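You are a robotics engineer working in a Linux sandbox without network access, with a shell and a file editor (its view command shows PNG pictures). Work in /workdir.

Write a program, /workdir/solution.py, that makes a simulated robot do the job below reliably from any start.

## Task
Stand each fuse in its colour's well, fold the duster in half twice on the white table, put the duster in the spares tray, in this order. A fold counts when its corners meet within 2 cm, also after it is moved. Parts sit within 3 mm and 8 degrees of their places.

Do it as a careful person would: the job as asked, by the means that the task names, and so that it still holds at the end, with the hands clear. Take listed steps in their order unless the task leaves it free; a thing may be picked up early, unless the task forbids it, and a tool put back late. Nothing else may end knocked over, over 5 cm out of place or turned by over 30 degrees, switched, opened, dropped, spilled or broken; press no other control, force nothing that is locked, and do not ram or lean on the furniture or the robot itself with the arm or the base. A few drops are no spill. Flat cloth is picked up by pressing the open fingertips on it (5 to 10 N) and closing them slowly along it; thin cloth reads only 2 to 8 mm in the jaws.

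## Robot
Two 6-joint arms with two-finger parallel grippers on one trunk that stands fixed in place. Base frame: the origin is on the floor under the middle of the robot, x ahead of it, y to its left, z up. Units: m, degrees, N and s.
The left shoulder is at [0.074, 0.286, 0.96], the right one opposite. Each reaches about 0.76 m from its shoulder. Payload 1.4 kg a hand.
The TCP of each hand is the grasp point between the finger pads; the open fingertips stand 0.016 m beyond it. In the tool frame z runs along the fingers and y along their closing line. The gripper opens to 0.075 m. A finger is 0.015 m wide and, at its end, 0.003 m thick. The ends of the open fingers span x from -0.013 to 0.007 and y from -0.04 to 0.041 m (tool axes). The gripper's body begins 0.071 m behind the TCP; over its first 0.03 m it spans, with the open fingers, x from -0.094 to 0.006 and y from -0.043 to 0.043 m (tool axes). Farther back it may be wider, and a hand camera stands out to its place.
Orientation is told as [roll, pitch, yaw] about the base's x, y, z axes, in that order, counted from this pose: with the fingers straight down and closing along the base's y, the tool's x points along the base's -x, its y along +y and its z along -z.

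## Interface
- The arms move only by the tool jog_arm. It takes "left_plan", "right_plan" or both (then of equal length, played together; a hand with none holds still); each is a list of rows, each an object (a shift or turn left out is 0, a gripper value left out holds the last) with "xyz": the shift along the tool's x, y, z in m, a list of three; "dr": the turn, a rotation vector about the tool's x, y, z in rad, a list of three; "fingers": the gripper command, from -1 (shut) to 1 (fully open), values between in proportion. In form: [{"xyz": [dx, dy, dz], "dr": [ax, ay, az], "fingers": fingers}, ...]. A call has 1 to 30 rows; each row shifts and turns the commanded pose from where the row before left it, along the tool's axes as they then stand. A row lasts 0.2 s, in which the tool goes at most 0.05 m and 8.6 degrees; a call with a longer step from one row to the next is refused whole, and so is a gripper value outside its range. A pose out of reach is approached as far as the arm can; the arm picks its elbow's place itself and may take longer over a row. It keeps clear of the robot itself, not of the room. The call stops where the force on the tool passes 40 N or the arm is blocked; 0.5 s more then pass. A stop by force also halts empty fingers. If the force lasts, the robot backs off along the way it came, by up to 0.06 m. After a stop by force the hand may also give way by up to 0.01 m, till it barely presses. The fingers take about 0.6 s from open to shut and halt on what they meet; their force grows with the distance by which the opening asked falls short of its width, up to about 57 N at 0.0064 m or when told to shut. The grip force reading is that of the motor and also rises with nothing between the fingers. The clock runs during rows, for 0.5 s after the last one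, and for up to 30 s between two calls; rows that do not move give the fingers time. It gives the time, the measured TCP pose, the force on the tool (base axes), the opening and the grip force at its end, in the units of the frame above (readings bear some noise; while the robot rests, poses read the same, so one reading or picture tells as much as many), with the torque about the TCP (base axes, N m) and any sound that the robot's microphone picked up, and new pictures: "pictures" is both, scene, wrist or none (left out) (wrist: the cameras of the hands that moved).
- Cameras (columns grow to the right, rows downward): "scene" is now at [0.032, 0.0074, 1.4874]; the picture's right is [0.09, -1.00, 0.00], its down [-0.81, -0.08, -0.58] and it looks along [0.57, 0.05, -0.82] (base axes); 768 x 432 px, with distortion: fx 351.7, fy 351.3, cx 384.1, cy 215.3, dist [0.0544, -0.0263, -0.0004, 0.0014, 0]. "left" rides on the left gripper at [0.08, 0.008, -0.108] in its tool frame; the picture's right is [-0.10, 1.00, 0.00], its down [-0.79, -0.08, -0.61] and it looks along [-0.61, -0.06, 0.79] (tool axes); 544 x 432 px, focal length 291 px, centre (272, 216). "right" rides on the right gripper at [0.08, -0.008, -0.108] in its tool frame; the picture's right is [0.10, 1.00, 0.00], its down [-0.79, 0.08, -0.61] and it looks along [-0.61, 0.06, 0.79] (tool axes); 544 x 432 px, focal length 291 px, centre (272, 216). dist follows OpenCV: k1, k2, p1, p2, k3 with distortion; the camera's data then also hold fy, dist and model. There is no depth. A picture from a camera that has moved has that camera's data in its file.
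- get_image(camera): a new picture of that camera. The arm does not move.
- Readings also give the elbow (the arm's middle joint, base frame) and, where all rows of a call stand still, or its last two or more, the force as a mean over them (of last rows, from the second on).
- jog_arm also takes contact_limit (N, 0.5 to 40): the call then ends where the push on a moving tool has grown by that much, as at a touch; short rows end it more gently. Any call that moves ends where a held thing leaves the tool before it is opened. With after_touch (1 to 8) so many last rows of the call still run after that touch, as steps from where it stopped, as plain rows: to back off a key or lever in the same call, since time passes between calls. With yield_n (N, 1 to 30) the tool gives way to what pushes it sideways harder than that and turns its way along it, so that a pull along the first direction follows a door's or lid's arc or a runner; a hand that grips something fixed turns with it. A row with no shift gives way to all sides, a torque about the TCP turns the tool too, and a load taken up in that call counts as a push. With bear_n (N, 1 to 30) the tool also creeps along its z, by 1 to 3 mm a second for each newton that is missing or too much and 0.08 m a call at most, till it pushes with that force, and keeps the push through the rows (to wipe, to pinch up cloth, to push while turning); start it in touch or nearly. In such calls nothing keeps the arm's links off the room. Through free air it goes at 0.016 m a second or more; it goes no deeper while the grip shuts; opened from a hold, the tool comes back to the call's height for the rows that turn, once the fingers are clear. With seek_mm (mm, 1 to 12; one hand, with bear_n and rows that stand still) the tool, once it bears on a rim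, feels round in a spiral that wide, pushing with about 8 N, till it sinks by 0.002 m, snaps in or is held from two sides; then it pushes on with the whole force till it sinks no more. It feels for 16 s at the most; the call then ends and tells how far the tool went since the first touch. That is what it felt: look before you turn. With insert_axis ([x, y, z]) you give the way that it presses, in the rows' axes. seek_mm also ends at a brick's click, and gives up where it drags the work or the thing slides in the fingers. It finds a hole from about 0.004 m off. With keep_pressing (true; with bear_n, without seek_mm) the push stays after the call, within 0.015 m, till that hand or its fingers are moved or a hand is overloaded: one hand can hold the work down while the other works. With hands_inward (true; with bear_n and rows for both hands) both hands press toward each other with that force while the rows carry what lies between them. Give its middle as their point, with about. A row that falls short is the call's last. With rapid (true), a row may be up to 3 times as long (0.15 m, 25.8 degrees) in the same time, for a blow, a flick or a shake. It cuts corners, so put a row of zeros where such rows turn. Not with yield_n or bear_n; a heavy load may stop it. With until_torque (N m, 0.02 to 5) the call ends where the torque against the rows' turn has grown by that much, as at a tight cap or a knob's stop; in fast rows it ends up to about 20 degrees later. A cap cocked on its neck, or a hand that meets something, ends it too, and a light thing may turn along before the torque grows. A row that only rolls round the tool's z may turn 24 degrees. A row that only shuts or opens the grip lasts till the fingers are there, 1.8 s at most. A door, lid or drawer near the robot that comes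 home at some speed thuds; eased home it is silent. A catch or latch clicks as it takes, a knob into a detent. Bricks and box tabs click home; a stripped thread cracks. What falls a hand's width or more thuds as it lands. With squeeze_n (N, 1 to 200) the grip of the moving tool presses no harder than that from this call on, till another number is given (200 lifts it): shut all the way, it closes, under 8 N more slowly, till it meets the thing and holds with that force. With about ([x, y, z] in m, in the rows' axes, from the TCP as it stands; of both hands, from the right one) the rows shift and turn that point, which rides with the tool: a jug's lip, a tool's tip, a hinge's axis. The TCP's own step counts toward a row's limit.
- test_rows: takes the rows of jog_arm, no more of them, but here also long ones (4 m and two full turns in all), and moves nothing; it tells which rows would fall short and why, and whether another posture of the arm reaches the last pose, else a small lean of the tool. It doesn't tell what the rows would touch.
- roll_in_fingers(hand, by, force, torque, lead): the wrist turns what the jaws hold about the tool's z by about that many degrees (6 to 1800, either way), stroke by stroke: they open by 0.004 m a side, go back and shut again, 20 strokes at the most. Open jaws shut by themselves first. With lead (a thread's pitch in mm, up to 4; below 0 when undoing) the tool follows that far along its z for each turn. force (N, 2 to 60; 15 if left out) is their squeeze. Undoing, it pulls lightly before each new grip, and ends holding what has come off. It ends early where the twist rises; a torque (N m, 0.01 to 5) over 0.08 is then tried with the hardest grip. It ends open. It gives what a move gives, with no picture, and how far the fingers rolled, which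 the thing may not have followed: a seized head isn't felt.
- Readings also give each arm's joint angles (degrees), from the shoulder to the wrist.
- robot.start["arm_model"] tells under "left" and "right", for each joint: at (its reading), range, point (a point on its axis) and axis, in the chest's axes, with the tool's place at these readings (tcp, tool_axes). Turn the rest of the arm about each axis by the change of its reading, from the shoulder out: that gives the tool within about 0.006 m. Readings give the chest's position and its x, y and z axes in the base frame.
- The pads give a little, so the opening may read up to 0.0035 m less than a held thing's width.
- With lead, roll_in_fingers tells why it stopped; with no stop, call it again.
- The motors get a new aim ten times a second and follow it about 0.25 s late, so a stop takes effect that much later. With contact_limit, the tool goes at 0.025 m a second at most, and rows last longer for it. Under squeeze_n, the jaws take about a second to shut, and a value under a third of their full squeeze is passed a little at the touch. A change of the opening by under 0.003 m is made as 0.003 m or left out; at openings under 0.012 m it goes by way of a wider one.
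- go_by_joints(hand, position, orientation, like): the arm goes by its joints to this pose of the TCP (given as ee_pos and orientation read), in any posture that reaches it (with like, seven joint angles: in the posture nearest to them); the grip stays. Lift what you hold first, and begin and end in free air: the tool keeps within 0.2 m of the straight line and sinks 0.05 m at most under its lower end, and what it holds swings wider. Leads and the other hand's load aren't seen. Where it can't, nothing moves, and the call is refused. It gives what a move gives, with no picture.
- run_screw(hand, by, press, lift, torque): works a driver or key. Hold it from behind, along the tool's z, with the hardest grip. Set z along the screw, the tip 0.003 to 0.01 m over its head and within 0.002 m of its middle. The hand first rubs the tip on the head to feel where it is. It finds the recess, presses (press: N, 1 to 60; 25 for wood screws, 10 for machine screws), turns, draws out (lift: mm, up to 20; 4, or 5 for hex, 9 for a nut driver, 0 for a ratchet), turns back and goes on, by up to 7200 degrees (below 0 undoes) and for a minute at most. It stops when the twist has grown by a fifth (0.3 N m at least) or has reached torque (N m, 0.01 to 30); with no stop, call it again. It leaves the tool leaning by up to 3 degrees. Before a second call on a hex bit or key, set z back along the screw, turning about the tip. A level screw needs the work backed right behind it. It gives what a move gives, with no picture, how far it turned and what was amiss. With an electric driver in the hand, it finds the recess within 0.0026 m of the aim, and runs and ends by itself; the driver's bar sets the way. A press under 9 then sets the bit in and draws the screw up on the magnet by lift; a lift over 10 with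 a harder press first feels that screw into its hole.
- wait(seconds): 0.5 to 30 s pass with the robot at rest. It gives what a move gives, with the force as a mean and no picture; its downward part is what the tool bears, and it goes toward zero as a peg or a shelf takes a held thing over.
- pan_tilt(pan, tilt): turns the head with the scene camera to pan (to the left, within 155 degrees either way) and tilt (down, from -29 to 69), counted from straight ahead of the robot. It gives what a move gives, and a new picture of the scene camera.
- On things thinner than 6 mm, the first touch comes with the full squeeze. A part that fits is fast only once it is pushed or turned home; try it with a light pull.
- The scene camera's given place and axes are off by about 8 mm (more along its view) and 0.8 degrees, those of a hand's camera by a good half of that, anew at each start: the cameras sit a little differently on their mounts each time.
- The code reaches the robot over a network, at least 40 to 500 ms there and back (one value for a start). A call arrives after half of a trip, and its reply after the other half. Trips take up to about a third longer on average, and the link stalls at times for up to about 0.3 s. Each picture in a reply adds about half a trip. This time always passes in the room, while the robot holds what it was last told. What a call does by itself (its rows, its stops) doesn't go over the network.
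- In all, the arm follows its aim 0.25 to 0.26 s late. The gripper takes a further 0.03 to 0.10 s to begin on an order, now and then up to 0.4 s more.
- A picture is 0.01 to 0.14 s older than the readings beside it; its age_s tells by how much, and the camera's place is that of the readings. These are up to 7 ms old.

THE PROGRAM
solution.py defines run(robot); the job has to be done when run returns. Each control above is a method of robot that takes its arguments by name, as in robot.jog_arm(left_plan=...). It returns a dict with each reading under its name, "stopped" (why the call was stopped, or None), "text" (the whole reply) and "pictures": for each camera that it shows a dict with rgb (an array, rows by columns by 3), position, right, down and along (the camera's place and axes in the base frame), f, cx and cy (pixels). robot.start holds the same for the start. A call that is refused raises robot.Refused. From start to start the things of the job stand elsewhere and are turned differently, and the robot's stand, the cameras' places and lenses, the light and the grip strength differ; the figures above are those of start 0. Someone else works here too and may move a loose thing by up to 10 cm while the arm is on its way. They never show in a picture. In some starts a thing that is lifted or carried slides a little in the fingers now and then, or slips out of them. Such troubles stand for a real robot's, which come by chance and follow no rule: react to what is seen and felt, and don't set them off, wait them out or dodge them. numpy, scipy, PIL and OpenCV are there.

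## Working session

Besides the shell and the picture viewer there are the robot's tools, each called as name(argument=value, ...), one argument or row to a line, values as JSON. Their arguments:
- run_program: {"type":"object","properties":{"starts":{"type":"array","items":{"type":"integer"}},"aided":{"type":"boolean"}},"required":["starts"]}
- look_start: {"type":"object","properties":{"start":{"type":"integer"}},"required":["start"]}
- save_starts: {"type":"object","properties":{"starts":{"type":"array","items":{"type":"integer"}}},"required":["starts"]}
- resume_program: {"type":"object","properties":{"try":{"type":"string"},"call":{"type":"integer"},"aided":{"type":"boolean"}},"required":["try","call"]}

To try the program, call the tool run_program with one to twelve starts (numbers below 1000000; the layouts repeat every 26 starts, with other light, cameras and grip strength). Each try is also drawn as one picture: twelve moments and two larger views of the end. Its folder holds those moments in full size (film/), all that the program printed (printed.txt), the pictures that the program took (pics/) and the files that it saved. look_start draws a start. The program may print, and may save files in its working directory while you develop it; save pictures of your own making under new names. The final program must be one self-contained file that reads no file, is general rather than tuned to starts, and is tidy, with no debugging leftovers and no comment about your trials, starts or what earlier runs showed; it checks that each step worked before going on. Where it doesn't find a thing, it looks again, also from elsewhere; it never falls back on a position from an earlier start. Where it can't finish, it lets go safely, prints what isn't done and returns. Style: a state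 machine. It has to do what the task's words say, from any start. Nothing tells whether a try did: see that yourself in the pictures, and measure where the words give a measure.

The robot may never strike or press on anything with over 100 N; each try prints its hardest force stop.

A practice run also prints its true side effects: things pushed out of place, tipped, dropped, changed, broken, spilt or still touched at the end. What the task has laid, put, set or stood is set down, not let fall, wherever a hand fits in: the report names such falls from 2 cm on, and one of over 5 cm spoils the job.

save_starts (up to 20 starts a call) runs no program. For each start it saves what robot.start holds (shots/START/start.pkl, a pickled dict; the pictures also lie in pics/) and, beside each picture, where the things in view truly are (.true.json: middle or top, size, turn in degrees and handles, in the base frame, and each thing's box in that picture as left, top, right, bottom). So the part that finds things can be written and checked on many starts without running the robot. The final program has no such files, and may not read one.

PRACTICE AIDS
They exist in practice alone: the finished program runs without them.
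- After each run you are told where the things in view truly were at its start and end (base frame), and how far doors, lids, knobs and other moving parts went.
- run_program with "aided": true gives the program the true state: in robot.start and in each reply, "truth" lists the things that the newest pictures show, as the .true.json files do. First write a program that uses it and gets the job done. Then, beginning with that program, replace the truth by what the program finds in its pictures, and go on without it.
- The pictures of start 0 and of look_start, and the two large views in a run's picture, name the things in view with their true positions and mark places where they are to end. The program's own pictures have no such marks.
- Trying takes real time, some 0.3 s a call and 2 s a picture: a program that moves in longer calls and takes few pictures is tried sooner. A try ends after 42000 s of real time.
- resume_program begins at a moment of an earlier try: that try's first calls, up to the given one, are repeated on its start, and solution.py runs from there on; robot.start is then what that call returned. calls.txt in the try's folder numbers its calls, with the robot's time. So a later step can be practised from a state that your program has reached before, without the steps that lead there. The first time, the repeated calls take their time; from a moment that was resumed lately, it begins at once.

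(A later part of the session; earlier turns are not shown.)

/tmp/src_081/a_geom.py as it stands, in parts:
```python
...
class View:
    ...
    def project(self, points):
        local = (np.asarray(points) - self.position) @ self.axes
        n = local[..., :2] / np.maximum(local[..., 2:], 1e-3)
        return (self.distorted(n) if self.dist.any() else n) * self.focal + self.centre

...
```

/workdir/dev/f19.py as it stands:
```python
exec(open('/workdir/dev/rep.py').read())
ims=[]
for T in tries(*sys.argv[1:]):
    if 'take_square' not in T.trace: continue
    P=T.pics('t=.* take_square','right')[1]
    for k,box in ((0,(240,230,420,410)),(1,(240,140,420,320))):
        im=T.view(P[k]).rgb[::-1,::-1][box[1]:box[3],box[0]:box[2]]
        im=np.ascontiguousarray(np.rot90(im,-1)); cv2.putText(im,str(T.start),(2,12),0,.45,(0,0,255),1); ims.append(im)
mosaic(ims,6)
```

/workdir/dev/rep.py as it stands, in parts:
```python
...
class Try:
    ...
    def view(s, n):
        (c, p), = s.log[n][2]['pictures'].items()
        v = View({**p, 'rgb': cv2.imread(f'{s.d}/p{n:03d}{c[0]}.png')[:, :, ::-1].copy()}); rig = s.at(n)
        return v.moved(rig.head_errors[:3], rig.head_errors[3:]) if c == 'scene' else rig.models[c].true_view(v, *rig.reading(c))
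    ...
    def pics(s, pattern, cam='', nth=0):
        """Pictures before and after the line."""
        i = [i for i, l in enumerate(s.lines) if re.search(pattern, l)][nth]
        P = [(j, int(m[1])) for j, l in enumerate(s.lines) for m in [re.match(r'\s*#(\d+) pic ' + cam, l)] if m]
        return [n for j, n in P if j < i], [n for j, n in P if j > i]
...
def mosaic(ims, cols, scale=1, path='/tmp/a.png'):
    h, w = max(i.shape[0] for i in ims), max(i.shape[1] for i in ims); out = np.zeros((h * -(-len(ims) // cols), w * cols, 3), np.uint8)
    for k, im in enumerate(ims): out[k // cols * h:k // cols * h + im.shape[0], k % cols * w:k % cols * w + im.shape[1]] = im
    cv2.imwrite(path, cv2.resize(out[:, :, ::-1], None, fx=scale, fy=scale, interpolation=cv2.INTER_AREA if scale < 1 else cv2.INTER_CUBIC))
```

```bash
cd /workdir && cat dev/cal5.py; cat src/f_cloth_job.py
```

```text
exec(open('/workdir/dev/rep.py').read())
def data(T):
    shots=[];tips={};whole=None;scene=None;last={}
    end=int(re.search(r'#(\d+) [^\n]*calibrated',T.trace)[1]) if re.search(r'#(\d+) [^\n]*calibrated',T.trace) else T.pics('calibrated')[0][-1]
    raw=[]
    for n in sorted(T.log):
        if n>end: break
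        P=T.log[n][2].get('pictures') or {}
        if len(P)!=1: continue
        (c,p),=P.items(); v=View({**p,'rgb':cv2.imread(f'{T.d}/p{n:03d}{c[0]}.png')[:,:,::-1].copy()})
        if c=='scene': scene=v; raw=[]; tray=tray_from_rings(v,find_rings(v))
        else: raw.append((c,v,*T.at(n).reading(c)))
    for h in ('right','left'):
        R=[r for r in raw if r[0]==h]
        for r in R[:-1]:
            rings=find_rings(r[1],tray); shots.append((*r,rings))
            if len(rings)==5: whole=whole or tray_from_rings(r[1],rings)
        _,v,p,A=R[-1]
        tips[h]=v,p,A,fingertip_pixels(np.max([r[1].rgb for r in R],0),v.project(p+OPEN_APEXES@A.T))
    sr=find_rings(scene,whole)
    for r in raw: r[1].rgb=None
    scene.rgb=None
    tr=[t for n in sorted(T.log) if n<=end for t in T.log[n][2].get('truth') or [] if t['name']=='spares tray' and 'centre' in t][-1]
    true=Frame(tr['centre'],tr['yaw']+90); true=Frame(at_level(true.point(-.1272,0),.7622),true.yaw)
    return [s for s in shots if s[4]],tips,(scene,sr),whole,true
if __name__=='__main__':
    D={}
    for T in tries(*sys.argv[1:]):
        try: D[T.run,T.start]=(*data(T),T.job(T.states[-1][1]).tray,T.rig.models)
        except Exception as e: print(T.start,repr(e))
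    pickle.dump(D,open('/tmp/cal5.pkl','wb'))
    # ------------------------------------------------------------------------ handling cloth

    def holds_cloth(self, hands=HANDS):
        return all(0.0006 < self.rig.opening(hand) < 0.016 for hand in hands)

    def close_look(self, hand, guess, height=0.0, play=0):
        """A corner of the duster as a hand's own camera places it, or None."""
        guess = Corner(at_level(guess.tip, self.felt[hand] + height), guess.bearing)
        corner = Outline(self.rig.look(hand), guess.tip, 0.12, 0.001).square_corner(guess, play)
        note('  corner', hand, corner and (np.round(1e3 * corner.tip, 1), np.round(1e3 * (corner.tip - guess.tip)), corner.bearing - guess.bearing, corner.plainness))
        return corner

    def hover(self, pinches, height=0.06):
        self.rig.travel({hand: within_reach(hand, *tips_at(*pinch.spot(Pinch.OPENING, height)))
                         for hand, pinch in pinches.items()},
                        self.level(height + 0.04), opening=Pinch.OPENING)

    def approach(self, corners, plan, height=0.0):
        """Hover over corners and see them from close by; gives the pinches planned for them."""
        self.hover({hand: plan(hand, corner) for hand, corner in corners.items()})
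        seen = {hand: self.close_look(hand, corner, height, 18) for hand, corner in corners.items()}
        return {hand: plan(hand, seen[hand]) for hand in seen} if all(seen.values()) else None

    def pinch_up(self, pinches):
        """Press the open fingertips down and close them slowly; tells whether they hold cloth."""
        rig = self.rig
        rises = rig.press({hand: pinch.spot(Pinch.OPENING) for hand, pinch in pinches.items()},
                          Pinch.FORCE)
        if rises is None:
            return False
        for hand, pinch in pinches.items():
            pinch.pin = pinch.pin + rises[hand] * UP
            self.felt[hand] = pinch.pin[2] - pinch.thickness
        widths = np.linspace(Pinch.OPENING, 0.015, 8)[1:]
        rig.move({hand: [pressing(hand, *pinch.spot(width), Pinch.FORCE) for width in [*widths, 0.004]]
                  for hand, pinch in pinches.items()}, opening=[*widths, 0], onward=True)
        for hand in pinches:
            if rig.opening(hand) > 0.009 or rig.reply[hand + '_gripper_force'] < 30:
                rig.grip([hand], 0)
        note('   closed', {h: (round(1e3 * rig.opening(h), 1), p.lean, np.round(1e3 * (rig.fingertips(h) - p.pin)))
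                           for h, p in pinches.items()})
        return self.holds_cloth(pinches)

    def scoop(self, way, wide):
        """Slide the right hand's lower fingertip from the table through spots (point, axes), and
        close on the cloth that has come to lie on it; gives how thick that reads."""
        rig = self.rig
        rig.travel({'right': tips_at(*jaws(*way[0], wide, 0.04))}, self.level(0.07), opening=wide)
        rises = rig.press({'right': jaws(*way[0], wide, 0)}, 1)
        if rises is None:
            return 0.0
        for spot in way[1:]:
            force = -0.5 if spot[0][2] > way[0][0][2] else 1
            rig.move({'right': [pressing('right', *jaws(*spot, wide, rises['right']), force)]},
                     step=0.006, onward=True)
            note('   slid', np.round(1e3 * (rig.fingertips('right') - jaws(*spot, wide, rises['right'])[0])), far_tip(self, jaws))
        widths = np.linspace(wide, 0.012, 5)[1:]
        rig.move({'right': [tips_at(*jaws(*way[-1], width, rises['right'] + 0.003)) for width in widths]},
                 opening=widths - [0.002, 0.003, 0.006, 0.012], onward=True)
        rig.grip(['right'], 0)
        note('   closed', {'right': (round(1e3 * rig.opening('right'), 1), 0)}, peek(self, ['right', 'scene'][:3 - self.folds]), in_tool(self))
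        return rig.opening('right') if self.holds_cloth(['right']) else 0.0

    def from_the_right(self, points, slope):
        """Upright-closing axes that point as far to the left as lets the right hand reach points."""
        for by in range(60, 0, -5):
            axes = sidelong(self.tray.yaw + by, slope, -90)
            if all(reachable('right', *tips_at(point, axes), elbow=30) for point in points):
                break
        note('   by', by)
        return axes

    def lead(self, spots, **options):
        """Lead each hand's fingertips through its spots (point, axes), as near as they reach."""
        return self.rig.move({hand: [within_reach(hand, *tips_at(*spot)) for spot in way]
                              for hand, way in spots.items()}, **options)

    def sweep(self, path, step, yaws=None, **options):
        """Lead both hands abreast over the bench: path gives depth, half their span and height."""
        yaws = yaws or self.yaws
        self.lead({hand: [(self.bench.point(depth, side * half, height), tool(yaws[hand]))
                          for depth, half, height in path] for hand, side in SIDE.items()},
                  step=step, **options)

    def set_down(self, spots):
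        """Lead the held cloth through its spots, and to the last of them with care."""
        self.lead({hand: way[:-1] for hand, way in spots.items()}, step=0.012, onward=True)
        self.rig.arrive({hand: within_reach(hand, *tips_at(*way[-1])) for hand, way in spots.items()},
                        passes=2)
        note('   aimed', {h: np.round(1e3 * self.rig.fingertips(h), 1) for h in spots}, peek(self, spots if self.folds else []))

    def let_go(self, hands=HANDS, opening=0.06):
        """Open the fingers and lift them off the cloth."""
        rig = self.rig
        rig.grip(hands, opening)
        self.lead({hand: [(rig.fingertips(hand) + rise * UP, rig.pose(hand)[1]) for rise in (0.002, 0.06)]
                   for hand in hands}, step=0.012, onward=True)

    def slip_out(self, hand, bearing, opening, swing=0 * UP, climb=0.15):
        """Open a hand a little, and draw its lower finger out from under the cloth."""
        rig = self.rig
        tips, axes = rig.fingertips(hand), rig.pose(hand)[1]
        rig.grip([hand], opening)
        self.lead({hand: [(tips + by * toward(bearing) + rise * UP, turn(by / 0.055 * swing) @ axes)
                          for by, rise in ((0.025, 0.015 * climb), (0.042, 0.045 * climb), (0.055, 0.06))]},
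                  step=0.008, onward=True)
        note('   released', peek(self, [hand]))

    def drop_step(self):
        """Lower whatever cloth is held onto the table and let go, to begin anew from how it lies."""
        rig = self.rig
        low = {hand: [(at_level(rig.fingertips(hand), self.level(0.03)), rig.pose(hand)[1])]
               for hand in HANDS if self.holds_cloth([hand])}
        if low:
            self.lead(low, step=0.02)
        self.let_go()
        return self.survey_duster

    # ---------------------------------------------------------------- spreading the duster

    def choose_places(self):
        """Choose the bench (the middle of the near edge of the spread duster), and the place for
        the second fold (the near right corner of the strip): both near, but well on the table."""
        def on_table(*points):
            return all(tray.over_table(point, 0.02) for point in points)

        tray = self.tray
        benches = [Frame([x, y, tray.table], yaw) for x, y, yaw in itertools.product(
            np.arange(0.3, 0.45, 0.005), np.arange(0.18, 0.3, 0.01), range(2, 16, 2))]
        benches = [bench for bench in benches
                   if on_table(bench.point(-0.01, -0.19), bench.point(-0.01, 0.19))
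                   and all(tray.clearance(bench.point(depth, -0.19)) > 0.05 for depth in (0, 0.18, 0.3))]
        places = [Frame([x, y, tray.table], 15) for x, y in itertools.product(
            np.arange(0.385, 0.45, 0.005), np.arange(0.08, 0.15, 0.005))]
        places = [place for place in places if tray.clearance(place.origin) > 0.2
                  and on_table(place.origin, place.point(0, DUSTER_SIDE))]
        if not (benches and places):
            raise Trouble('there is no room within reach to fold the duster')
        self.bench = min(benches, key=lambda bench: bench.origin @ [1, 0.5, 0] + 0.001 * bench.yaw)
        self.place, self.felt = places[0], dict.fromkeys(HANDS, tray.table)
        note('bench', self.bench.origin, self.bench.yaw, self.place.origin)
        return self.survey_duster

    def survey_duster(self):
        """See from the head how the duster lies, and so whether the last step has worked."""
        self.park(['left'])
        self.park()
        view = self.rig.look('scene')
        outline = Outline(view, self.bench.point(0.2, -0.1), 0.6)
        if outline.area < 0.008:
            self.turn_head(self.attempt('find the duster', 5))
            return self.survey_duster
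        self.duster, depth, width = outline.box(self.place.yaw)
        note('survey', self.duster.origin, self.duster.yaw, 'size', depth, width, outline.area / (depth * width))
        self.corners = {hand: outline.farthest(self.duster.yaw + 135 * SIDE[hand]) for hand in HANDS}
        oblong = abs(outline.area / (depth * width) - 1) < 0.08
        long = abs(gap(*[corner.tip for corner in self.corners.values()]) - DUSTER_SIDE) < 0.025
        off_half = np.abs(np.array([depth, width]) - DUSTER_SIDE / 2)
        if self.folds == 2 and oblong and off_half.max() < 0.035:
            over_tray = Outline(view, self.tray.point(TRAY_BAY, 0.2, TRAY_HEIGHT), 0.5)
            note('   in tray', [1e3 * np.array([v.min(), v.max()]) for v in self.tray.local(over_tray.rim)])
            return self.finish if self.tray.clearance(over_tray.rim).max() < 0.01 else self.place_square
        if self.folds and oblong and long and off_half[0] < 0.016:
            self.folds = 1
            return self.place_strip
        self.folds = 0
        if long and depth > 0.28:
            return self.pinch_edge
        self.corners = outline.plainest_pair()
        return self.pinch_heap

    def pinch_heap(self):
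        """Take the two corners that lie plainest."""
        def plan(hand, corner):
            ahead = heading(corner.tip - ARM_BASE[hand])
            return Pinch(hand, corner.inside(0.024), ahead + wrapped(corner.bearing - ahead, 90), 0)

        self.attempt('spread the duster', 6)
        if not self.corners:
            raise Trouble('no two corners of the duster lie free')
        self.pinches = self.approach(self.corners, plan)
        return self.lift_heap if self.pinches and self.pinch_up(self.pinches) else self.drop_step

    def lift_heap(self):
        """Raise the held corners, and turn them to point outward and ahead."""
        halfway = {}
        for hand, pinch in self.pinches.items():
            swing = wrapped(self.bench.yaw + 45 * SIDE[hand] - self.corners[hand].bearing)
            self.yaws[hand] = np.clip(pinch.yaw + swing, -110, 125)
            halfway[hand] = (pinch.yaw + self.yaws[hand]) / 2
        self.lead({hand: [pinch.spot(0, 0.025)] for hand, pinch in self.pinches.items()},
                  step=0.012, onward=True)
        self.sweep([(0.16, 0.13, 0.16)], 0.03, halfway)
        return self.spread if self.holds_cloth() else self.drop_step

    def spread(self):
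        """Let the duster hang from its corners, and lay it down away from the robot."""
        self.sweep([(0.12, 0.15, 0.3), (0.06, 0.16, 0.39), (0, 0.16, 0.39)], 0.03)
        self.sweep([*np.linspace((0.01, 0.162, 0.35), (0.3, 0.162, 0.08), 7), (0.32, 0.162, 0.03)], 0.022)
        self.let_go()
        return self.survey_duster

    # ---------------------------------------------------------------------- the first fold

    def pinch_edge(self):
        """Take the near corners of the spread duster."""
        def plan(hand, corner):
            return Pinch(hand, corner.inside(EDGE_PINCH[hand]), corner.bearing - 90 * SIDE[hand], SIDE[hand])

        self.attempt('make the first fold', 9)
        self.refolds = []
        self.pinches = self.approach(self.corners, plan)
        return self.lift_edge if self.pinches and self.pinch_up(self.pinches) else self.drop_step

    def lift_edge(self):
        """Raise the held corners, and turn them as they are to be laid down."""
        self.yaws = {hand: self.bench.yaw + 45 * SIDE[hand] for hand in HANDS}
        self.lead({hand: [(pinch.pin + 0.025 * UP, tool(pinch.yaw, pinch.lean))]
                   for hand, pinch in self.pinches.items()}, step=0.012, onward=True)
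        if not self.holds_cloth():
            return self.drop_step
        self.sweep([(0.03, 0.16, 0.15)], 0.03)
        return self.lay_half

    def lay_half(self):
        """Let the duster hang, and lay its lower half down with the free edge toward the robot.

        Drawing the held edge taut tells how far from its corners the hands have it."""
        rig = self.rig
        self.attempt('lay the duster out', 16)
        self.sweep([(0, 0.166, 0.3), (-0.06, 0.169, 0.405)], 0.03)
        self.sweep([(-0.04, 0.169, 0.38), *np.linspace((0.05, 0.169, 0.328), (0.27, 0.169, 0.11), 6)],
                   0.022, onward=True)
        self.sweep([(0.27, 0.186, 0.11)], 0.006, onward=True)
        self.span = gap(*[rig.fingertips(hand) for hand in HANDS])
        self.sweep([(0.27, self.span / 2 - 0.005, 0.11)], 0.008, onward=True)
        note('taut', round(1e3 * self.span), [round(1e3 * rig.opening(hand), 1) for hand in HANDS])
        return self.fold_back if self.holds_cloth() else self.drop_step
< truncated lines 270-276 >
...ward = {}, (DUSTER_SIDE - self.span) / 2 + 0.004
        gathered = sum(self.refolds) + 0.4 * max(0, 0.35 - self.span)
        for hand, corner in corners.items():
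            free = Frame(at_level(corner.tip, self.felt[hand]), yaw)
            crease, ways[hand] = Frame(free.point(DUSTER_SIDE / 2, EDGE_SHIFT - SIDE[hand] * inward), yaw), []
            for angle, slack in stages:
                radius = DUSTER_SIDE / 2 - EDGE_INSET[hand] - slack
                if hand == 'left':
                    radius -= gathered + np.interp(angle, (150, 167), (0.012, 0))
                ways[hand].append((crease.point(*radius * toward(angle)[[0, 2, 1]]),
                                   tool(yaw + 45 * SIDE[hand])))
        return ways

    def fold_back(self):
        """Bring the held corners back onto the free ones."""
        outline = Outline(self.rig.look('scene'), self.bench.point(0.1, 0), 0.35)
        if outline.area < 0.03:
            return self.drop_step
        left, right = (outline.farthest(self.bench.yaw + 135 * SIDE[hand]).tip for hand in HANDS)
        yaw, middle = heading(left - right) - 90, (left + right) / 2
        depth, along = Frame(middle, yaw).local(outline.rim)
        crooked = np.ptp(depth[(depth < 0.06) & (np.abs(along) < 0.165)])
        note('laid', middle, yaw, gap(left, right), crooked)
        if abs(gap(left, right) - DUSTER_SIDE) > 0.035 or gap(middle, self.bench.origin) > 0.16:
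            return self.drop_step
        if crooked > 0.014 and self.tries['lay the duster out'] % 4:
            return self.lay_half
        edge = Frame(middle, yaw - 3.5)
        free = {hand: Corner(edge.point(0, side * DUSTER_SIDE / 2), edge.yaw + 135 * side)
                for hand, side in SIDE.items()}
        self.lead(self.arc(free, yaw, (88, 0.031), (107, 0.02), (124, 0.014)), step=0.016)
        seen = {}
        for stage in (150, 0.018), (159, 0.015), (146, 0.036), (160, 0.005):
            self.lead(self.arc(free, yaw, stage), step=0.014)
            seen = {hand: seen.get(hand) or self.close_look(hand, free[hand]) for hand in HANDS}
            free = {hand: seen[hand] or free[hand] for hand in HANDS}
            if all(seen.values()):
                break
        self.set_down(self.arc(free, yaw, (167, 0.006), (172, 0.005)))
        self.duster = Frame(free['right'].tip, yaw)
        return self.check_crease

    def check_crease(self):
        """See, before letting go, whether the left end is doubled evenly; if not, fold again.

        Where its upper layer overhangs, the left hand then keeps nearer to the crease."""
        rig, yaw = self.rig, self.duster.yaw
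        end = Frame(at_level(rig.fingertips('left'), self.felt['left'] + LAYER), yaw)
        outer, inner = end.point(0.09, -0.03), at_level(end.point(0.09, -0.085), self.level(LAYER))
        at_end = Outline(rig.look('left'), outer, 0.16, 0.001).across(outer, yaw) or 0
        width = Outline(rig.look('scene'), inner, 0.2).across(inner, yaw) or 0.19
        note('   crease left', at_end)
        note('   crease scene', width)
        overhangs = 0.176 < width < at_end + 0.0015
        if (overhangs or not 0.176 < width < 0.196) and len(self.refolds) < 3:
            self.refolds.append(0.007 if overhangs else 0)
            return self.lay_half
        self.let_go(opening=FULL_OPENING)
        self.folds = 1
        return self.survey_duster

    # --------------------------------------------------------------------- the second fold

    def place_strip(self):
        """Slide the strip, under a fingertip at each end, to where both hands reach its right end."""
        def plan(hand, corner):
            return Pinch(hand, corner.inside(0.05), corner.bearing - 90 * SIDE[hand], 0, 2)

        rig = self.rig
        self.attempt('make the second fold', 6)
        pinches = self.approach(self.corners, plan, LAYER)
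        if not pinches:
            return self.survey_duster
        span, starts, ends, axes = gap(pinches['left'].pin, pinches['right'].pin), {}, {}, {}
        for hand, pinch in pinches.items():
            starts[hand] = pinch.pin + 0.03 * toward(pinch.yaw - 45 * SIDE[hand])
            ends[hand] = at_level(self.place.point(0.065, 0.036 + span * (hand == 'left')), pinch.pin[2])
            yaw = heading(starts[hand] + ends[hand] - 2 * ARM_BASE[hand])
            lean = max(Pinch(hand, point, yaw, 0).lean for point in (starts[hand], ends[hand]))
            axes[hand] = tool(yaw, lean + 6 * (hand == 'right'))
        rig.travel({hand: tips_at(starts[hand] + 0.04 * UP, axes[hand]) for hand in HANDS},
                   self.level(0.04), opening=0)
        rises = rig.press({hand: (starts[hand], axes[hand]) for hand in HANDS}, 4)
        if rises is None:
            return self.drop_step
        rig.move({hand: [pressing(hand, ends[hand] + rises[hand] * UP, axes[hand], 4)] for hand in HANDS},
                 step=0.008, onward=True)
        self.let_go(opening=0)
        return self.raise_end

    def raise_end(self):
        """Pinch the strip's right end at its crease in the left hand, and raise it a little."""
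        def plan(hand, corner):
            pin = Frame(corner.tip, corner.bearing + 45).point(*CREASE_PINCH)
            pinch = Pinch(hand, at_level(pin, self.felt[hand]), corner.bearing + 45, -1, 2)
            pinch.lean += 6
            return pinch

        place, yaw = self.place, self.place.yaw
        self.lead({'left': [(place.point(0.1, 0.3, 0.1), tool(yaw)),
                            (place.point(0.19, 0.25, 0.08), tool(yaw))],
                   'right': [(place.point(0.02, 0, 0.11), sidelong(yaw + 40, 60, -70)),
                             (place.point(-0.005, -0.025, 0.07), sidelong(yaw + 55, 35, -90))]})
        self.pinches = self.approach({'left': Corner(place.point(0.18, 0), yaw - 45)}, plan, 3 * LAYER)
        corner = self.close_look('right', Corner(place.origin, yaw - 135), 2 * LAYER)
        if not (corner and self.pinches and self.pinch_up(self.pinches)):
            return self.drop_step
        self.duster = Frame(at_level(corner.tip, self.felt['right']), yaw)
        pinch = self.pinches['left']
        self.lead({'left': [(Frame(pinch.pin, yaw).point(-0.001 * share, 0, 0.032 * share),
                             stance(yaw, pinch.lean, 34 * share)) for share in (0.4, 1)]},
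                  step=0.012, onward=True)
        return self.take_corners

    def take_corners(self):
        """Run a finger of the right hand under the raised end to its two corners, and take them."""
        end = self.duster
        corner = self.close_look('right', Corner(end.point(0.015, 0.003), end.yaw - 135), 2 * LAYER, 12)
        drawn = np.clip(end.local(corner.tip)[0], 0.008, 0.045) if corner else 0.024
        note('   end', end.point(drawn, -0.008), far_tip(self, None, None), drawn)
        entry = end.local(self.rig.fingertips('left'))[0] - 0.063
        way = ((entry, -0.02, 0, 55), (entry, 0.046, 0, 55), (entry - 0.005, 0.046, 0.024, 55),
               (drawn + HOLD, 0.022, 0.004, 19))
        held = self.scoop([(end.point(*spot), sidelong(end.yaw + by, 28, -90)) for *spot, by in way], 0.064)
        return self.fold_over if held > TWO_LAYERS else self.drop_step

    def fold_over(self):
        """Lift the right end, which draws the strip along, and turn it over onto the left end."""
        def spots(origins, *stages):
            """Each stage: how far left and up, and the right hand's bearing, slope and roll."""
            return {hand: [(Frame(origins[hand], yaw).point(0, left, height),
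                            stance(yaw - 26, 0, 50) if hand == 'left' else sidelong(yaw + by, slope, roll))
                           for left, height, by, slope, roll in stages] for hand in HANDS}

        def landings():
            return {hand: Frame(at_level(end.origin, self.felt[hand]), yaw).point(*LANDING[hand])
                    for hand in HANDS}

        rig, yaw = self.rig, self.place.yaw
        grips = {hand: at_level(rig.fingertips(hand), self.felt[hand]) for hand in HANDS}
        self.lead(spots(grips, (-0.02, 0.05, 19, 32, -75), (-0.16, 0.085, 12, 35, -45),
                        (-0.215, 0.13, 5, 35, -20), (-0.25, 0.15, 0, 35, -10)), step=0.014, onward=True)
        outline = Outline(rig.look('scene'), self.place.point(0.1, 0, 0.003), 0.25)
        if outline.area < 0.012 or not self.holds_cloth():
            return self.drop_step
        end = outline.left_end(yaw)
        note('   stack', end.origin, end.yaw, end.local(rig.fingertips('right')), in_tool(self))
        yaw, ahead = end.yaw, end.local(rig.fingertips('right'))[0] - LANDING['right'][0]
        end = Frame(end.point(np.clip(ahead, -0.014, -0.002), 0), yaw)
        self.lead(spots(landings(), (-0.125, 0.096, -6, 38, 30), (-0.073, 0.058, -12, 38, 60)),
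                  step=0.014, onward=True)
        end = self.left_end_from_close(end)
        goals = landings()
        self.lead(spots(goals, (-0.042, 0.032, -14, 38, 60), (-0.014, 0.01, -17, 38, 85)),
                  step=0.012, onward=True)
        point = at_level(end.point(0.14, -0.025), self.felt['left'] + 2 * LAYER)
        edge = Outline(rig.look('left'), point, 0.055, 0.001).border(point, yaw + 90)
        note('   edge', None if edge is None else end.local(edge))
        if edge is not None:
            goals['left'] += np.clip(end.local(edge)[1], -0.012, 0.018) * toward(yaw + 90)
        self.set_down(spots(goals, (-0.006, 0.005, -17, 38, 85), (0, 0, -17, 38, 85)))
        note('   landed', in_tool(self))
        self.slip_out('left', yaw + 90, 0.026)
        aside = rig.fingertips('left') + 0.1 * toward(yaw + 80) + 0.02 * UP
        self.lead({'left': [(aside, stance(yaw - 10, 15, 45))]})
        note('   alone', in_tool(self))
        self.slip_out('right', yaw + RELEASE[0], RELEASE[1], np.radians(20) * UP)
        self.folds = 2
        return self.survey_duster

    def left_end_from_close(self, end):
        """The strip's near left corner, bettered by what the right hand's camera sees of its edges."""
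        point = at_level(end.point(0.04, -0.04), self.felt['right'] + 2 * LAYER)
        outline = Outline(self.rig.look('right'), point, 0.12, 0.001)
        near = outline.border(point, end.yaw + 180)
        note('   near', None if near is None else end.local(near), peek(self, ['scene']))
        if near is not None:
            end = Frame(end.point(np.clip(end.local(near)[0], -0.015, 0.015), 0), end.yaw)
        left = outline.border(end.point(0.045, -0.025), end.yaw + 90)
        note('   left', None if left is None else end.local(left))
        if left is not None:
            end = Frame(end.point(0, 0.6 * np.clip(end.local(left)[1] - 0.004, -0.012, 0.01)), end.yaw)
        return end

    # ----------------------------------------------------------------------- into the tray

    def place_square(self):
        """Slide the folded duster into line with the bay, under the left fingertips, which stay on it."""
        rig, tray = self.rig, self.tray
        self.attempt('put the duster in the tray', 5)
        goal = Frame(tray.point(TRAY_BAY - 0.11, TRAY_HALF_WIDTH + 0.18), tray.yaw)
        start, end = (Pinch('left', at_level(frame.point(*SQUARE_PIN), self.felt['left']),
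                            frame.yaw - 30, 0, 4) for frame in (self.duster, goal))
        start.lean = end.lean = max(start.lean, end.lean) + 4
        self.hover({'left': start}, 0.03)
        rises = rig.press({'left': start.spot(Pinch.OPENING)}, 4)
        if rises is None:
            return self.drop_step
        rig.move({'left': [pressing('left', *end.spot(Pinch.OPENING, rises['left']), 4)]},
                 step=0.012, onward=True)
        self.duster = goal
        return self.take_square

    def take_square(self):
        """Take the folded duster by its right edge, which is the second crease."""
        rig, lookout = self.rig, self.duster.point(-0.005, -0.025, 0.07)
        rig.travel({'right': tips_at(lookout, self.from_the_right([lookout], 35))},
                   self.level(0.12), opening=0)
        guess = Corner(at_level(self.duster.origin, self.felt['right'] + 3 * LAYER), self.duster.yaw - 135)
        outline = Outline(rig.look('right'), guess.tip, 0.12, 0.001)
        if outline.area < 0.004:
            return self.drop_step
        corner = outline.square_corner(guess, 6) or outline.farthest(guess.bearing)
        note('  corner', 'right', np.round(1e3 * corner.tip, 1), np.round(1e3 * (corner.tip - guess.tip)), corner.bearing - guess.bearing, corner.plainness)
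        square = Frame(at_level(corner.tip, self.felt['right']), (corner.bearing + 135 + self.duster.yaw) / 2)
        again = (self.attempt('take up the folded duster', 9) - 1) % 3
        bite = SQUARE_BITE + 0.005 * again
        way = [square.point(*spot)
               for spot in ((0.165, -0.022), (0.165, bite), (0.09, bite + 0.011), (0.09, bite))]
        axes = self.from_the_right([point + rise * UP for point in way for rise in (0.02, 0.07)], 18)
        if self.scoop([(point, axes) for point in way], 0.048) < FOUR_LAYERS - 0.0003 * again:
            self.slip_out('right', heading(axes @ WRIST_IN_TOOL), 0.02)
            return self.take_square if again < 2 else self.drop_step
        self.let_go(['left'], Pinch.OPENING)
        self.park(['left'])
        return self.stow

    def stow(self):
        """Draw the duster along the table, over the tray's rim and into its bay."""
        def point(left, height):
            along = np.interp(left, (0.15, first), (TRAY_BAY, depth))
            return at_level(tray.point(along, left), self.felt['right'] + height)

        rig, tray = self.rig, self.tray
        depth, first = tray.local(rig.fingertips('right'))
        way = [point(*stage)
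               for stage in ((first - 0.02, 0.03), (0.17, 0.065), (0.1, 0.065), (0, 0.05), (-0.035, 0.04))]
        axes = self.from_the_right(way + [point(-0.08, 0.026)], 38)
        self.lead({'right': [(stage, axes) for stage in way]}, step=0.01, onward=True)
        outline = Outline(rig.look('scene'), tray.point(TRAY_BAY, 0, 0.02), 0.3)
        if not self.holds_cloth(['right']) or outline.area < 0.008:
            return self.drop_step
        tips, (depths, lefts) = tray.local(rig.fingertips('right')), tray.local(outline.rim)
        end = tray.point(tips[0] + np.clip(TRAY_BAY - (depths.min() + depths.max()) / 2, -0.03, 0.03),
                         np.clip(tips[1] + 0.094 - lefts.max(), -0.085, -0.045))
        note('   last', tips, tray.local(end), outline.box(tray.yaw)[0].yaw - tray.yaw)
        self.set_down({'right': [(at_level(end, self.felt['right'] + height), axes)
                                 for height in (0.034, 0.026)]})
        back = heading(axes @ WRIST_IN_TOOL)
        self.slip_out('right', back, 0.02, np.radians(24) * toward(back - 90), 0.5)
        return self.survey_duster

    def finish(self):
        self.stowed = True
```

```bash
cd /workdir && cat dev/f22.py dev/al2.sh dev/w1.py; python dev/f22.py 80 81 82 | tail -50
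```

```text
exec(open('/workdir/dev/rep.py').read())
R={}
num=lambda T,pat: [float(x) for x in re.findall(r'-?\d+\.?\d*(?:e-?\d+)?',re.search(pat+r'([^\n]*)',T.trace)[1])]
for T in tries(*sys.argv[1:]):
  try:
    n=T.pics('landed','left')[0][-1]; v=T.view(n); rig=T.at(n); j=T.job('fold_over')
    st=num(T,r'   stack '); yaw=st[3]
    F=Frame(at_level(rig.fingertips('left'),j.felt['left']+2*LAYER),yaw); rt=F.local(rig.fingertips('right'))
    o=Outline(v,F.point(.01,.06),.06,.001); b=o.border(F.point(-.005,.025),yaw+90); f=o.border(F.point(0,F.local(b)[1]-.02),yaw)
    off=lambda c: 1e3*np.array(Frame((c[0]+c[3])/2,yaw).local((c[1]+c[2])/2))
    c1=T.corners(T.pics('landed','scene')[1][0]); c2=T.corners(max(T.log)); c0=T.corners(n+1)
    m=T.pics('   near','right')[0][-1]; v=T.view(m); rig=T.at(m); p,A=rig.pose('right')
    zs=np.arange(.016,-.06,-.0005); P=np.array([[p+A@[0,y,z] for y in np.arange(-.003,.0031,.0005)] for z in zs]); S=v.sample(P).astype(float)
    warm=(((S[...,0]-S[...,2])/(S[...,0]+20)).max(1)>.25); slit=zs[np.nonzero(warm)[0].max()] if warm.any() else .016
    m=T.pics('landed','right')[0][-1]; v=T.view(m); rig=T.at(m); G=Frame(at_level(rig.fingertips('right'),j.felt['right']+2*LAYER),yaw)
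    nb=Outline(v,G.origin,.1,.001).border(G.point(-.005,0),yaw+180)
    ins=np.mean(np.reshape(num(T,'landed rel tips'),(2,3)),0)
    R[T.start]=dict(table=off(c1)[0],end=off(c2)[0],land=off(c0)[0],far=1e3*F.local(f)[0],span=-1e3*rt[0],ahead=st[4],slit=16-1e3*slit,near=-1e3*G.local(nb)[0],z=1e3*(rig.fingertips('right')[2]-j.felt['right']),drawn=num(T,'   end ')[-1],jaw=1e3*rig.opening('left'),d03=1e3*Frame(c1[3],yaw).local(c1[0])[0])
  except Exception as e: print(T.start,repr(e))
K=list(next(iter(R.values()))); X=np.array([[r[k] for k in K] for r in R.values()]); pickle.dump((K,X,list(R)),open('/tmp/f22.pkl','wb'))
print('     ',*K)
for i in np.argsort(X[:,1]): print(list(R)[i],*[int(round(x*(1e3 if abs(x)<.1 else 1))) for x in X[i]])
ok=np.abs(X[:,-1])<15
print(dict(zip(K,np.corrcoef(X[ok].T)[1].round(2).tolist()))); print(X[ok].std(0).round(1))
python dev/f15.py $1; python dev/f14.py $1 | grep -v '^[ms][ed]';  python dev/f5.py $1 | sed 's/ at .*//; s/moved \[[^]]*\] //'; python dev/f19.py $1
def survey_fuses(self): return self.choose_places
Job.survey_fuses = survey_fuses
def pinch_heap(self, old=Job.pinch_heap): return old(self) if self.tries['spread the duster'] < 3 and not self.tries['make the second fold'] else None
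Job.pinch_heap = pinch_heap
def place_strip(self, old=Job.place_strip): return old(self) if self.tries['make the second fold'] < 2 else None
Job.place_strip = place_strip
def place_square(self, old=Job.place_square): return old(self) if self.tries['put the duster in the tray'] < 2 and self.tray.clearance(self.duster.origin) > 0 else None
Job.place_square = place_square
TABLE = [dict(HOLD=.027), dict(HOLD=.027, RELEASE=(110, .032), LANDING={'left': (0.15, -0.057, 0.031), 'right': (0.044, -0.043, 0.026)})]
def drop_step(self, old=Job.drop_step): return old(self) if self.folds < 2 else None
Job.drop_step = drop_step
1063 TypeError("unsupported operand type(s) for -: 'NoneType' and 'float'")
1202 IndexError('list index out of range')
1227 TypeError("unsupported operand type(s) for -: 'NoneType' and 'float'")
1231 IndexError('list index out of range')
      table end land far span ahead slit near z drawn jaw d03
1151 -15 -18 12 46 97 49 54 47 27 29 4 4
1230 -14 -16 9 41 96 33 53 50 33 20 6 3
1207 -10 -16 10 44 100 39 58 45 24 29 6 -2
1167 -8 -13 14 43 98 32 44 47 24 23 5 3
1233 -10 -13 10 45 99 43 49 48 29 22 6 -3
1071 -6 -11 12 41 103 16 41 48 23 19 4 -4
1200 -10 -8 16 37 102 40 59 49 26 29 4 -2
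1161 -5 -7 12 41 101 44 52 44 26 22 4 4
1234 -3 -6 12 41 103 31 51 48 29 22 7 3
1210 2 -4 15 48 105 35 49 46 23 20 4 -4
1103 -2 -3 15 36 102 38 48 48 24 23 6 2
1197 2 -2 13 41 103 41 56 46 24 20 6 -4
1159 0 0 14 51 110 28 42 42 21 17 4 -5
1170 1 0 14 41 106 45 46 42 22 17 6 4
1126 0 0 9 35 106 41 51 47 26 23 6 4
1080 2 2 14 51 110 41 44 45 23 16 4 -11
1122 8 2 17 36 109 17 49 45 23 17 10 -2
1130 3 3 17 42 108 43 47 47 24 24 4 -3
1166 4 3 14 36 111 27 44 42 24 17 5 -3
1144 -1 3 14 43 106 45 46 40 25 21 5 6
1150 5 3 17 38 106 27 40 43 25 18 4 -2
1240 5 4 26 32 110 52 46 48 27 20 4 -3
1110 6 4 24 40 110 29 43 46 24 23 3 -2
1067 -1 5 19 41 108 31 43 46 23 30 4 -2
1098 -3 5 11 33 108 32 42 45 25 21 4 -21
1061 7 5 22 39 110 25 41 44 24 27 6 1
1095 8 8 21 32 107 48 48 49 26 22 5 4
1191 8 8 16 36 108 32 40 43 22 16 4 -3
1075 6 8 22 36 110 24 45 48 24 21 6 -2
1146 4 9 18 46 110 40 45 45 22 23 4 4
1225 9 10 21 28 104 42 47 53 29 23 5 -2
1137 9 10 22 43 108 33 44 47 20 23 4 -3
{'table': 0.94, 'end': 1.0, 'land': 0.72, 'far': -0.38, 'span': 0.86, 'ahead': -0.08, 'slit': -0.57, 'near': -0.18, 'z': -0.43, 'drawn': -0.26, 'jaw': -0.13, 'd03': -0.15}
[6.8 8.  4.4 5.3 4.2 0.  5.  2.7 2.6 0.  1.3 3.8]
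```

```bash
cd /workdir && grep -v "pic \|slid\|^ *#[0-9]* *$" runs/082_start1202/trace.txt | cut -c1-200 | tail -45
```

```text
TRUTH [[305 417 7] [420 89 42] [420 103 24] [325 433 1]] top 48 | 0-3 [-23 -10 6] 1-2 [-4 -14 18] 2-3 [6 -343 23] spread 359
   closed {right: (2.2, 0)}  rel tips [[-36 -26 22] [-32 -12 4]]
#134 t=247 drop_step
TRUTH [[306 416 7] [418 87 49] [418 101 31] [326 432 1]] top 55 | 0-3 [-23 -10 6] 1-2 [-4 -14 18] 2-3 [3 -344 30] spread 360
TRUTH [[306 417 7] [408 80 37] [408 93 18] [326 433 1]] top 37 | 0-3 [-23 -10 6] 1-2 [-3 -13 19] 2-3 [-9 -350 17] spread 364
TRUTH [[306 417 6] [390 62 5] [392 71 1] [326 433 1]] top 19 | 0-3 [-23 -10 5] 1-2 [-4 -8 4] 2-3 [-30 -367 0] spread 377
#137 t=251 survey_duster
TRUTH [[306 417 6] [390 62 6] [392 71 1] [326 433 1]] top 19 | 0-3 [-23 -10 5] 1-2 [-4 -8 5] 2-3 [-30 -367 0] spread 377
survey [0.3928 0.0694 0.7428] 12.63 size 0.1947 0.3738 0.9921
#140 t=261 place_strip
  corner left ([290.7 432.5 737.5], [-24 8 0], 3, 0.6562)
  corner right ([386.1 66 742.1], [-12 -5 0], 3, 0.6093)
   arrive {left: [-2.4392 -0.6575 -1.5729], right: [0.8742 -0.8233 -2.7324]} ([-0 -0.3 0.6], [0.1 0 0.1])
   arrive {left: [1.4776 -0.6103 -0.8038]} ([0.2 0.2 -0])
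TRUTH [[306 417 7] [395 63 6] [396 72 1] [326 433 1]] top 19 | 0-3 [-23 -10 6] 1-2 [-3 -8 5] 2-3 [-26 -367 0] spread 376
   pressed {left: ([-2.2 -2.6 2.2], 6.6), right: ([-0.2 -2.2 -3.3], 7.2)}
TRUTH [[306 417 7] [397 64 6] [398 73 1] [326 433 1]] top 19 | 0-3 [-23 -10 6] 1-2 [-3 -8 5] 2-3 [-24 -366 0] spread 376
   pressed {left: ([-1.4 -2.1 3.4], 4.1), right: ([0.1 -0.6 -3.2], 5.8)}
TRUTH [[305 427 7] [405 73 5] [406 81 1] [324 443 1]] top 19 | 0-3 [-22 -11 6] 1-2 [-3 -7 4] 2-3 [-14 -371 0] spread 379
TRUTH [[305 427 7] [401 71 6] [403 80 1] [324 443 1]] top 19 | 0-3 [-22 -11 6] 1-2 [-4 -8 5] 2-3 [-18 -371 0] spread 380
#152 t=284 raise_end
  corner left ([562.1 127.4 741.5], [3 1 0], -6, 0.7201)
  corner right ([395.4 75.9 744.1], [10 -4 0], 0, 0.7812)
   arrive {left: [-0.831 0.1656 -2.3009]} ([0.2 -0.1 -0.2])
   pressed {left: ([-6.6 1 -0.3], 9.4)}
TRUTH [[306 416 7] [426 66 6] [428 74 1] [326 433 1]] top 24 | 0-3 [-24 -11 6] 1-2 [-4 -7 5] 2-3 [6 -373 0] spread 380
   closed {left: (4.7, 12, [-1 -13 0])}
TRUTH [[306 416 7] [446 78 6] [445 84 1] [326 433 1]] top 48 | 0-3 [-24 -11 6] 1-2 [-1 -6 5] 2-3 [25 -368 0] spread 375
#162 t=303 take_corners
  corner right ([435.9 82.3 744.1], [27 -0 0], 12, 0.4246)
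   end [0.4369 0.0787 0.7401] seen-true [-3 7 1] 0.04083
   arrive {right: [0.5432 1.6347 1.9598]} ([-0.5 0.1 0.1])
   pressed {right: ([-0.1 0 -1.1], -0.5)}
TRUTH [[306 416 6] [446 88 13] [449 89 1] [326 433 1]] top 46 | 0-3 [-24 -11 5] 1-2 [-3 0 12] 2-3 [30 -364 0] spread 365
TRUTH [[306 416 6] [437 89 24] [445 92 16] [326 433 1]] top 54 | 0-3 [-24 -11 5] 1-2 [-9 -1 8] 2-3 [27 -360 15] spread 362
TRUTH [[306 416 6] [434 94 29] [433 96 18] [326 433 1]] top 46 | 0-3 [-24 -11 5] 1-2 [0 -2 11] 2-3 [16 -353 17] spread 357
TRUTH [[306 416 6] [432 101 39] [433 96 20] [326 433 1]] top 44 | 0-3 [-24 -11 5] 1-2 [0 5 19] 2-3 [16 -353 19] spread 354
   closed {right: (1.8, 0)}  rel tips [[-30 -8 24] [-31 -13 5]]
#178 t=318 drop_step
TRUTH [[306 416 6] [429 100 47] [431 94 29] [326 433 1]] top 52 | 0-3 [-24 -11 5] 1-2 [0 6 18] 2-3 [14 -355 28] spread 356
TRUTH [[306 416 6] [424 76 28] [421 87 17] [326 433 1]] top 28 | 0-3 [-24 -11 5] 1-2 [0 -11 11] 2-3 [2 -359 16] spread 371
TRUTH [[306 416 6] [414 66 4] [415 76 1] [326 433 1]] top 19 | 0-3 [-24 -11 5] 1-2 [-4 -9 3] 2-3 [-6 -368 0] spread 377
#181 t=323 survey_duster
survey [0.4097 0.0777 0.7428] 15.48 size 0.1937 0.3694 0.9931
#184 t=332 place_strip
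```

```bash
cd /workdir && cat > /tmp/v.py <<'E'
exec(open('/workdir/dev/rep.py').read())
T=Try(82,1202); ims=[]
for k in (0,1):
    a=T.pics('   end ','right',k); ims+= [T.view(a[0][-1]).rgb, T.view(a[1][0]).rgb]
    s=T.pics('   end ','scene',k)[1][0]; v=T.view(s); c=v.project(np.array([.45,.1,.76])).astype(int)
    ims.append(cv2.resize(v.rgb[c[1]-54:c[1]+54,c[0]-68:c[0]+68],None,fx=4,fy=4,interpolation=cv2.INTER_CUBIC))
mosaic(ims,3,0.9)
E
python /tmp/v.py; grep -v "pic \|^ *#[0-9]* *$" runs/082_start1202/trace.txt | cut -c1-200 | grep -n -B16 -A1 "closed {right: (2.2" | cut -d- -f2-
```

```text
   closed {left: (5.8, 8, [-4 -11 0])}
TRUTH [[305 417 7] [436 75 7] [436 82 1] [325 433 1]] top 51 | 0-3 [-23 -10 6] 1-2 [-2 -7 6] 2-3 [16 -368 0] spread 375
#117 t=230 take_corners
  corner right ([424.5 79.5 744.1], [33 -7 0], 12, 0.4032)
   end [0.4231 0.0836 0.7401] seen-true [-5 8 1] 0.045
   arrive {right: [3.4965 -0.2321 2.4251]} ([-0.2 0.4 0.3])
   arrive {right: [1.3964 0.3344 1.9574]} ([-0.4 0.2 0.1])
   pressed {right: ([0.2 -0.7 -1.3], 1.7)}
TRUTH [[305 417 6] [429 89 14] [440 98 1] [325 433 1]] top 51 | 0-3 [-23 -10 5] 1-2 [-13 -6 13] 2-3 [24 -353 0] spread 360
TRUTH [[305 417 6] [429 90 14] [440 98 1] [325 433 1]] top 51 | 0-3 [-23 -10 5] 1-2 [-13 -5 13] 2-3 [24 -353 0] spread 359
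   slid [8 -5 -0] seen-true [-14 12 1] true-tip [-29 -37 2]
TRUTH [[305 417 6] [415 96 29] [422 109 10] [325 433 1]] top 57 | 0-3 [-23 -10 5] 1-2 [-10 -11 19] 2-3 [10 -338 9] spread 350
   slid [0 0 -2] seen-true [6 3 -8] true-tip [-32 -30 -11]
TRUTH [[305 417 6] [414 93 29] [420 100 8] [325 433 1]] top 54 | 0-3 [-23 -10 5] 1-2 [-8 -5 21] 2-3 [6 -346 7] spread 353
   slid [1 -0 -0] seen-true [16 -8 -6] true-tip [-27 -13 5]
TRUTH [[305 417 7] [420 89 42] [420 103 24] [325 433 1]] top 48 | 0-3 [-23 -10 6] 1-2 [-4 -14 18] 2-3 [6 -343 23] spread 359
36 -26 22] [-32 -12 4]]
#134 t=247 drop_step
```

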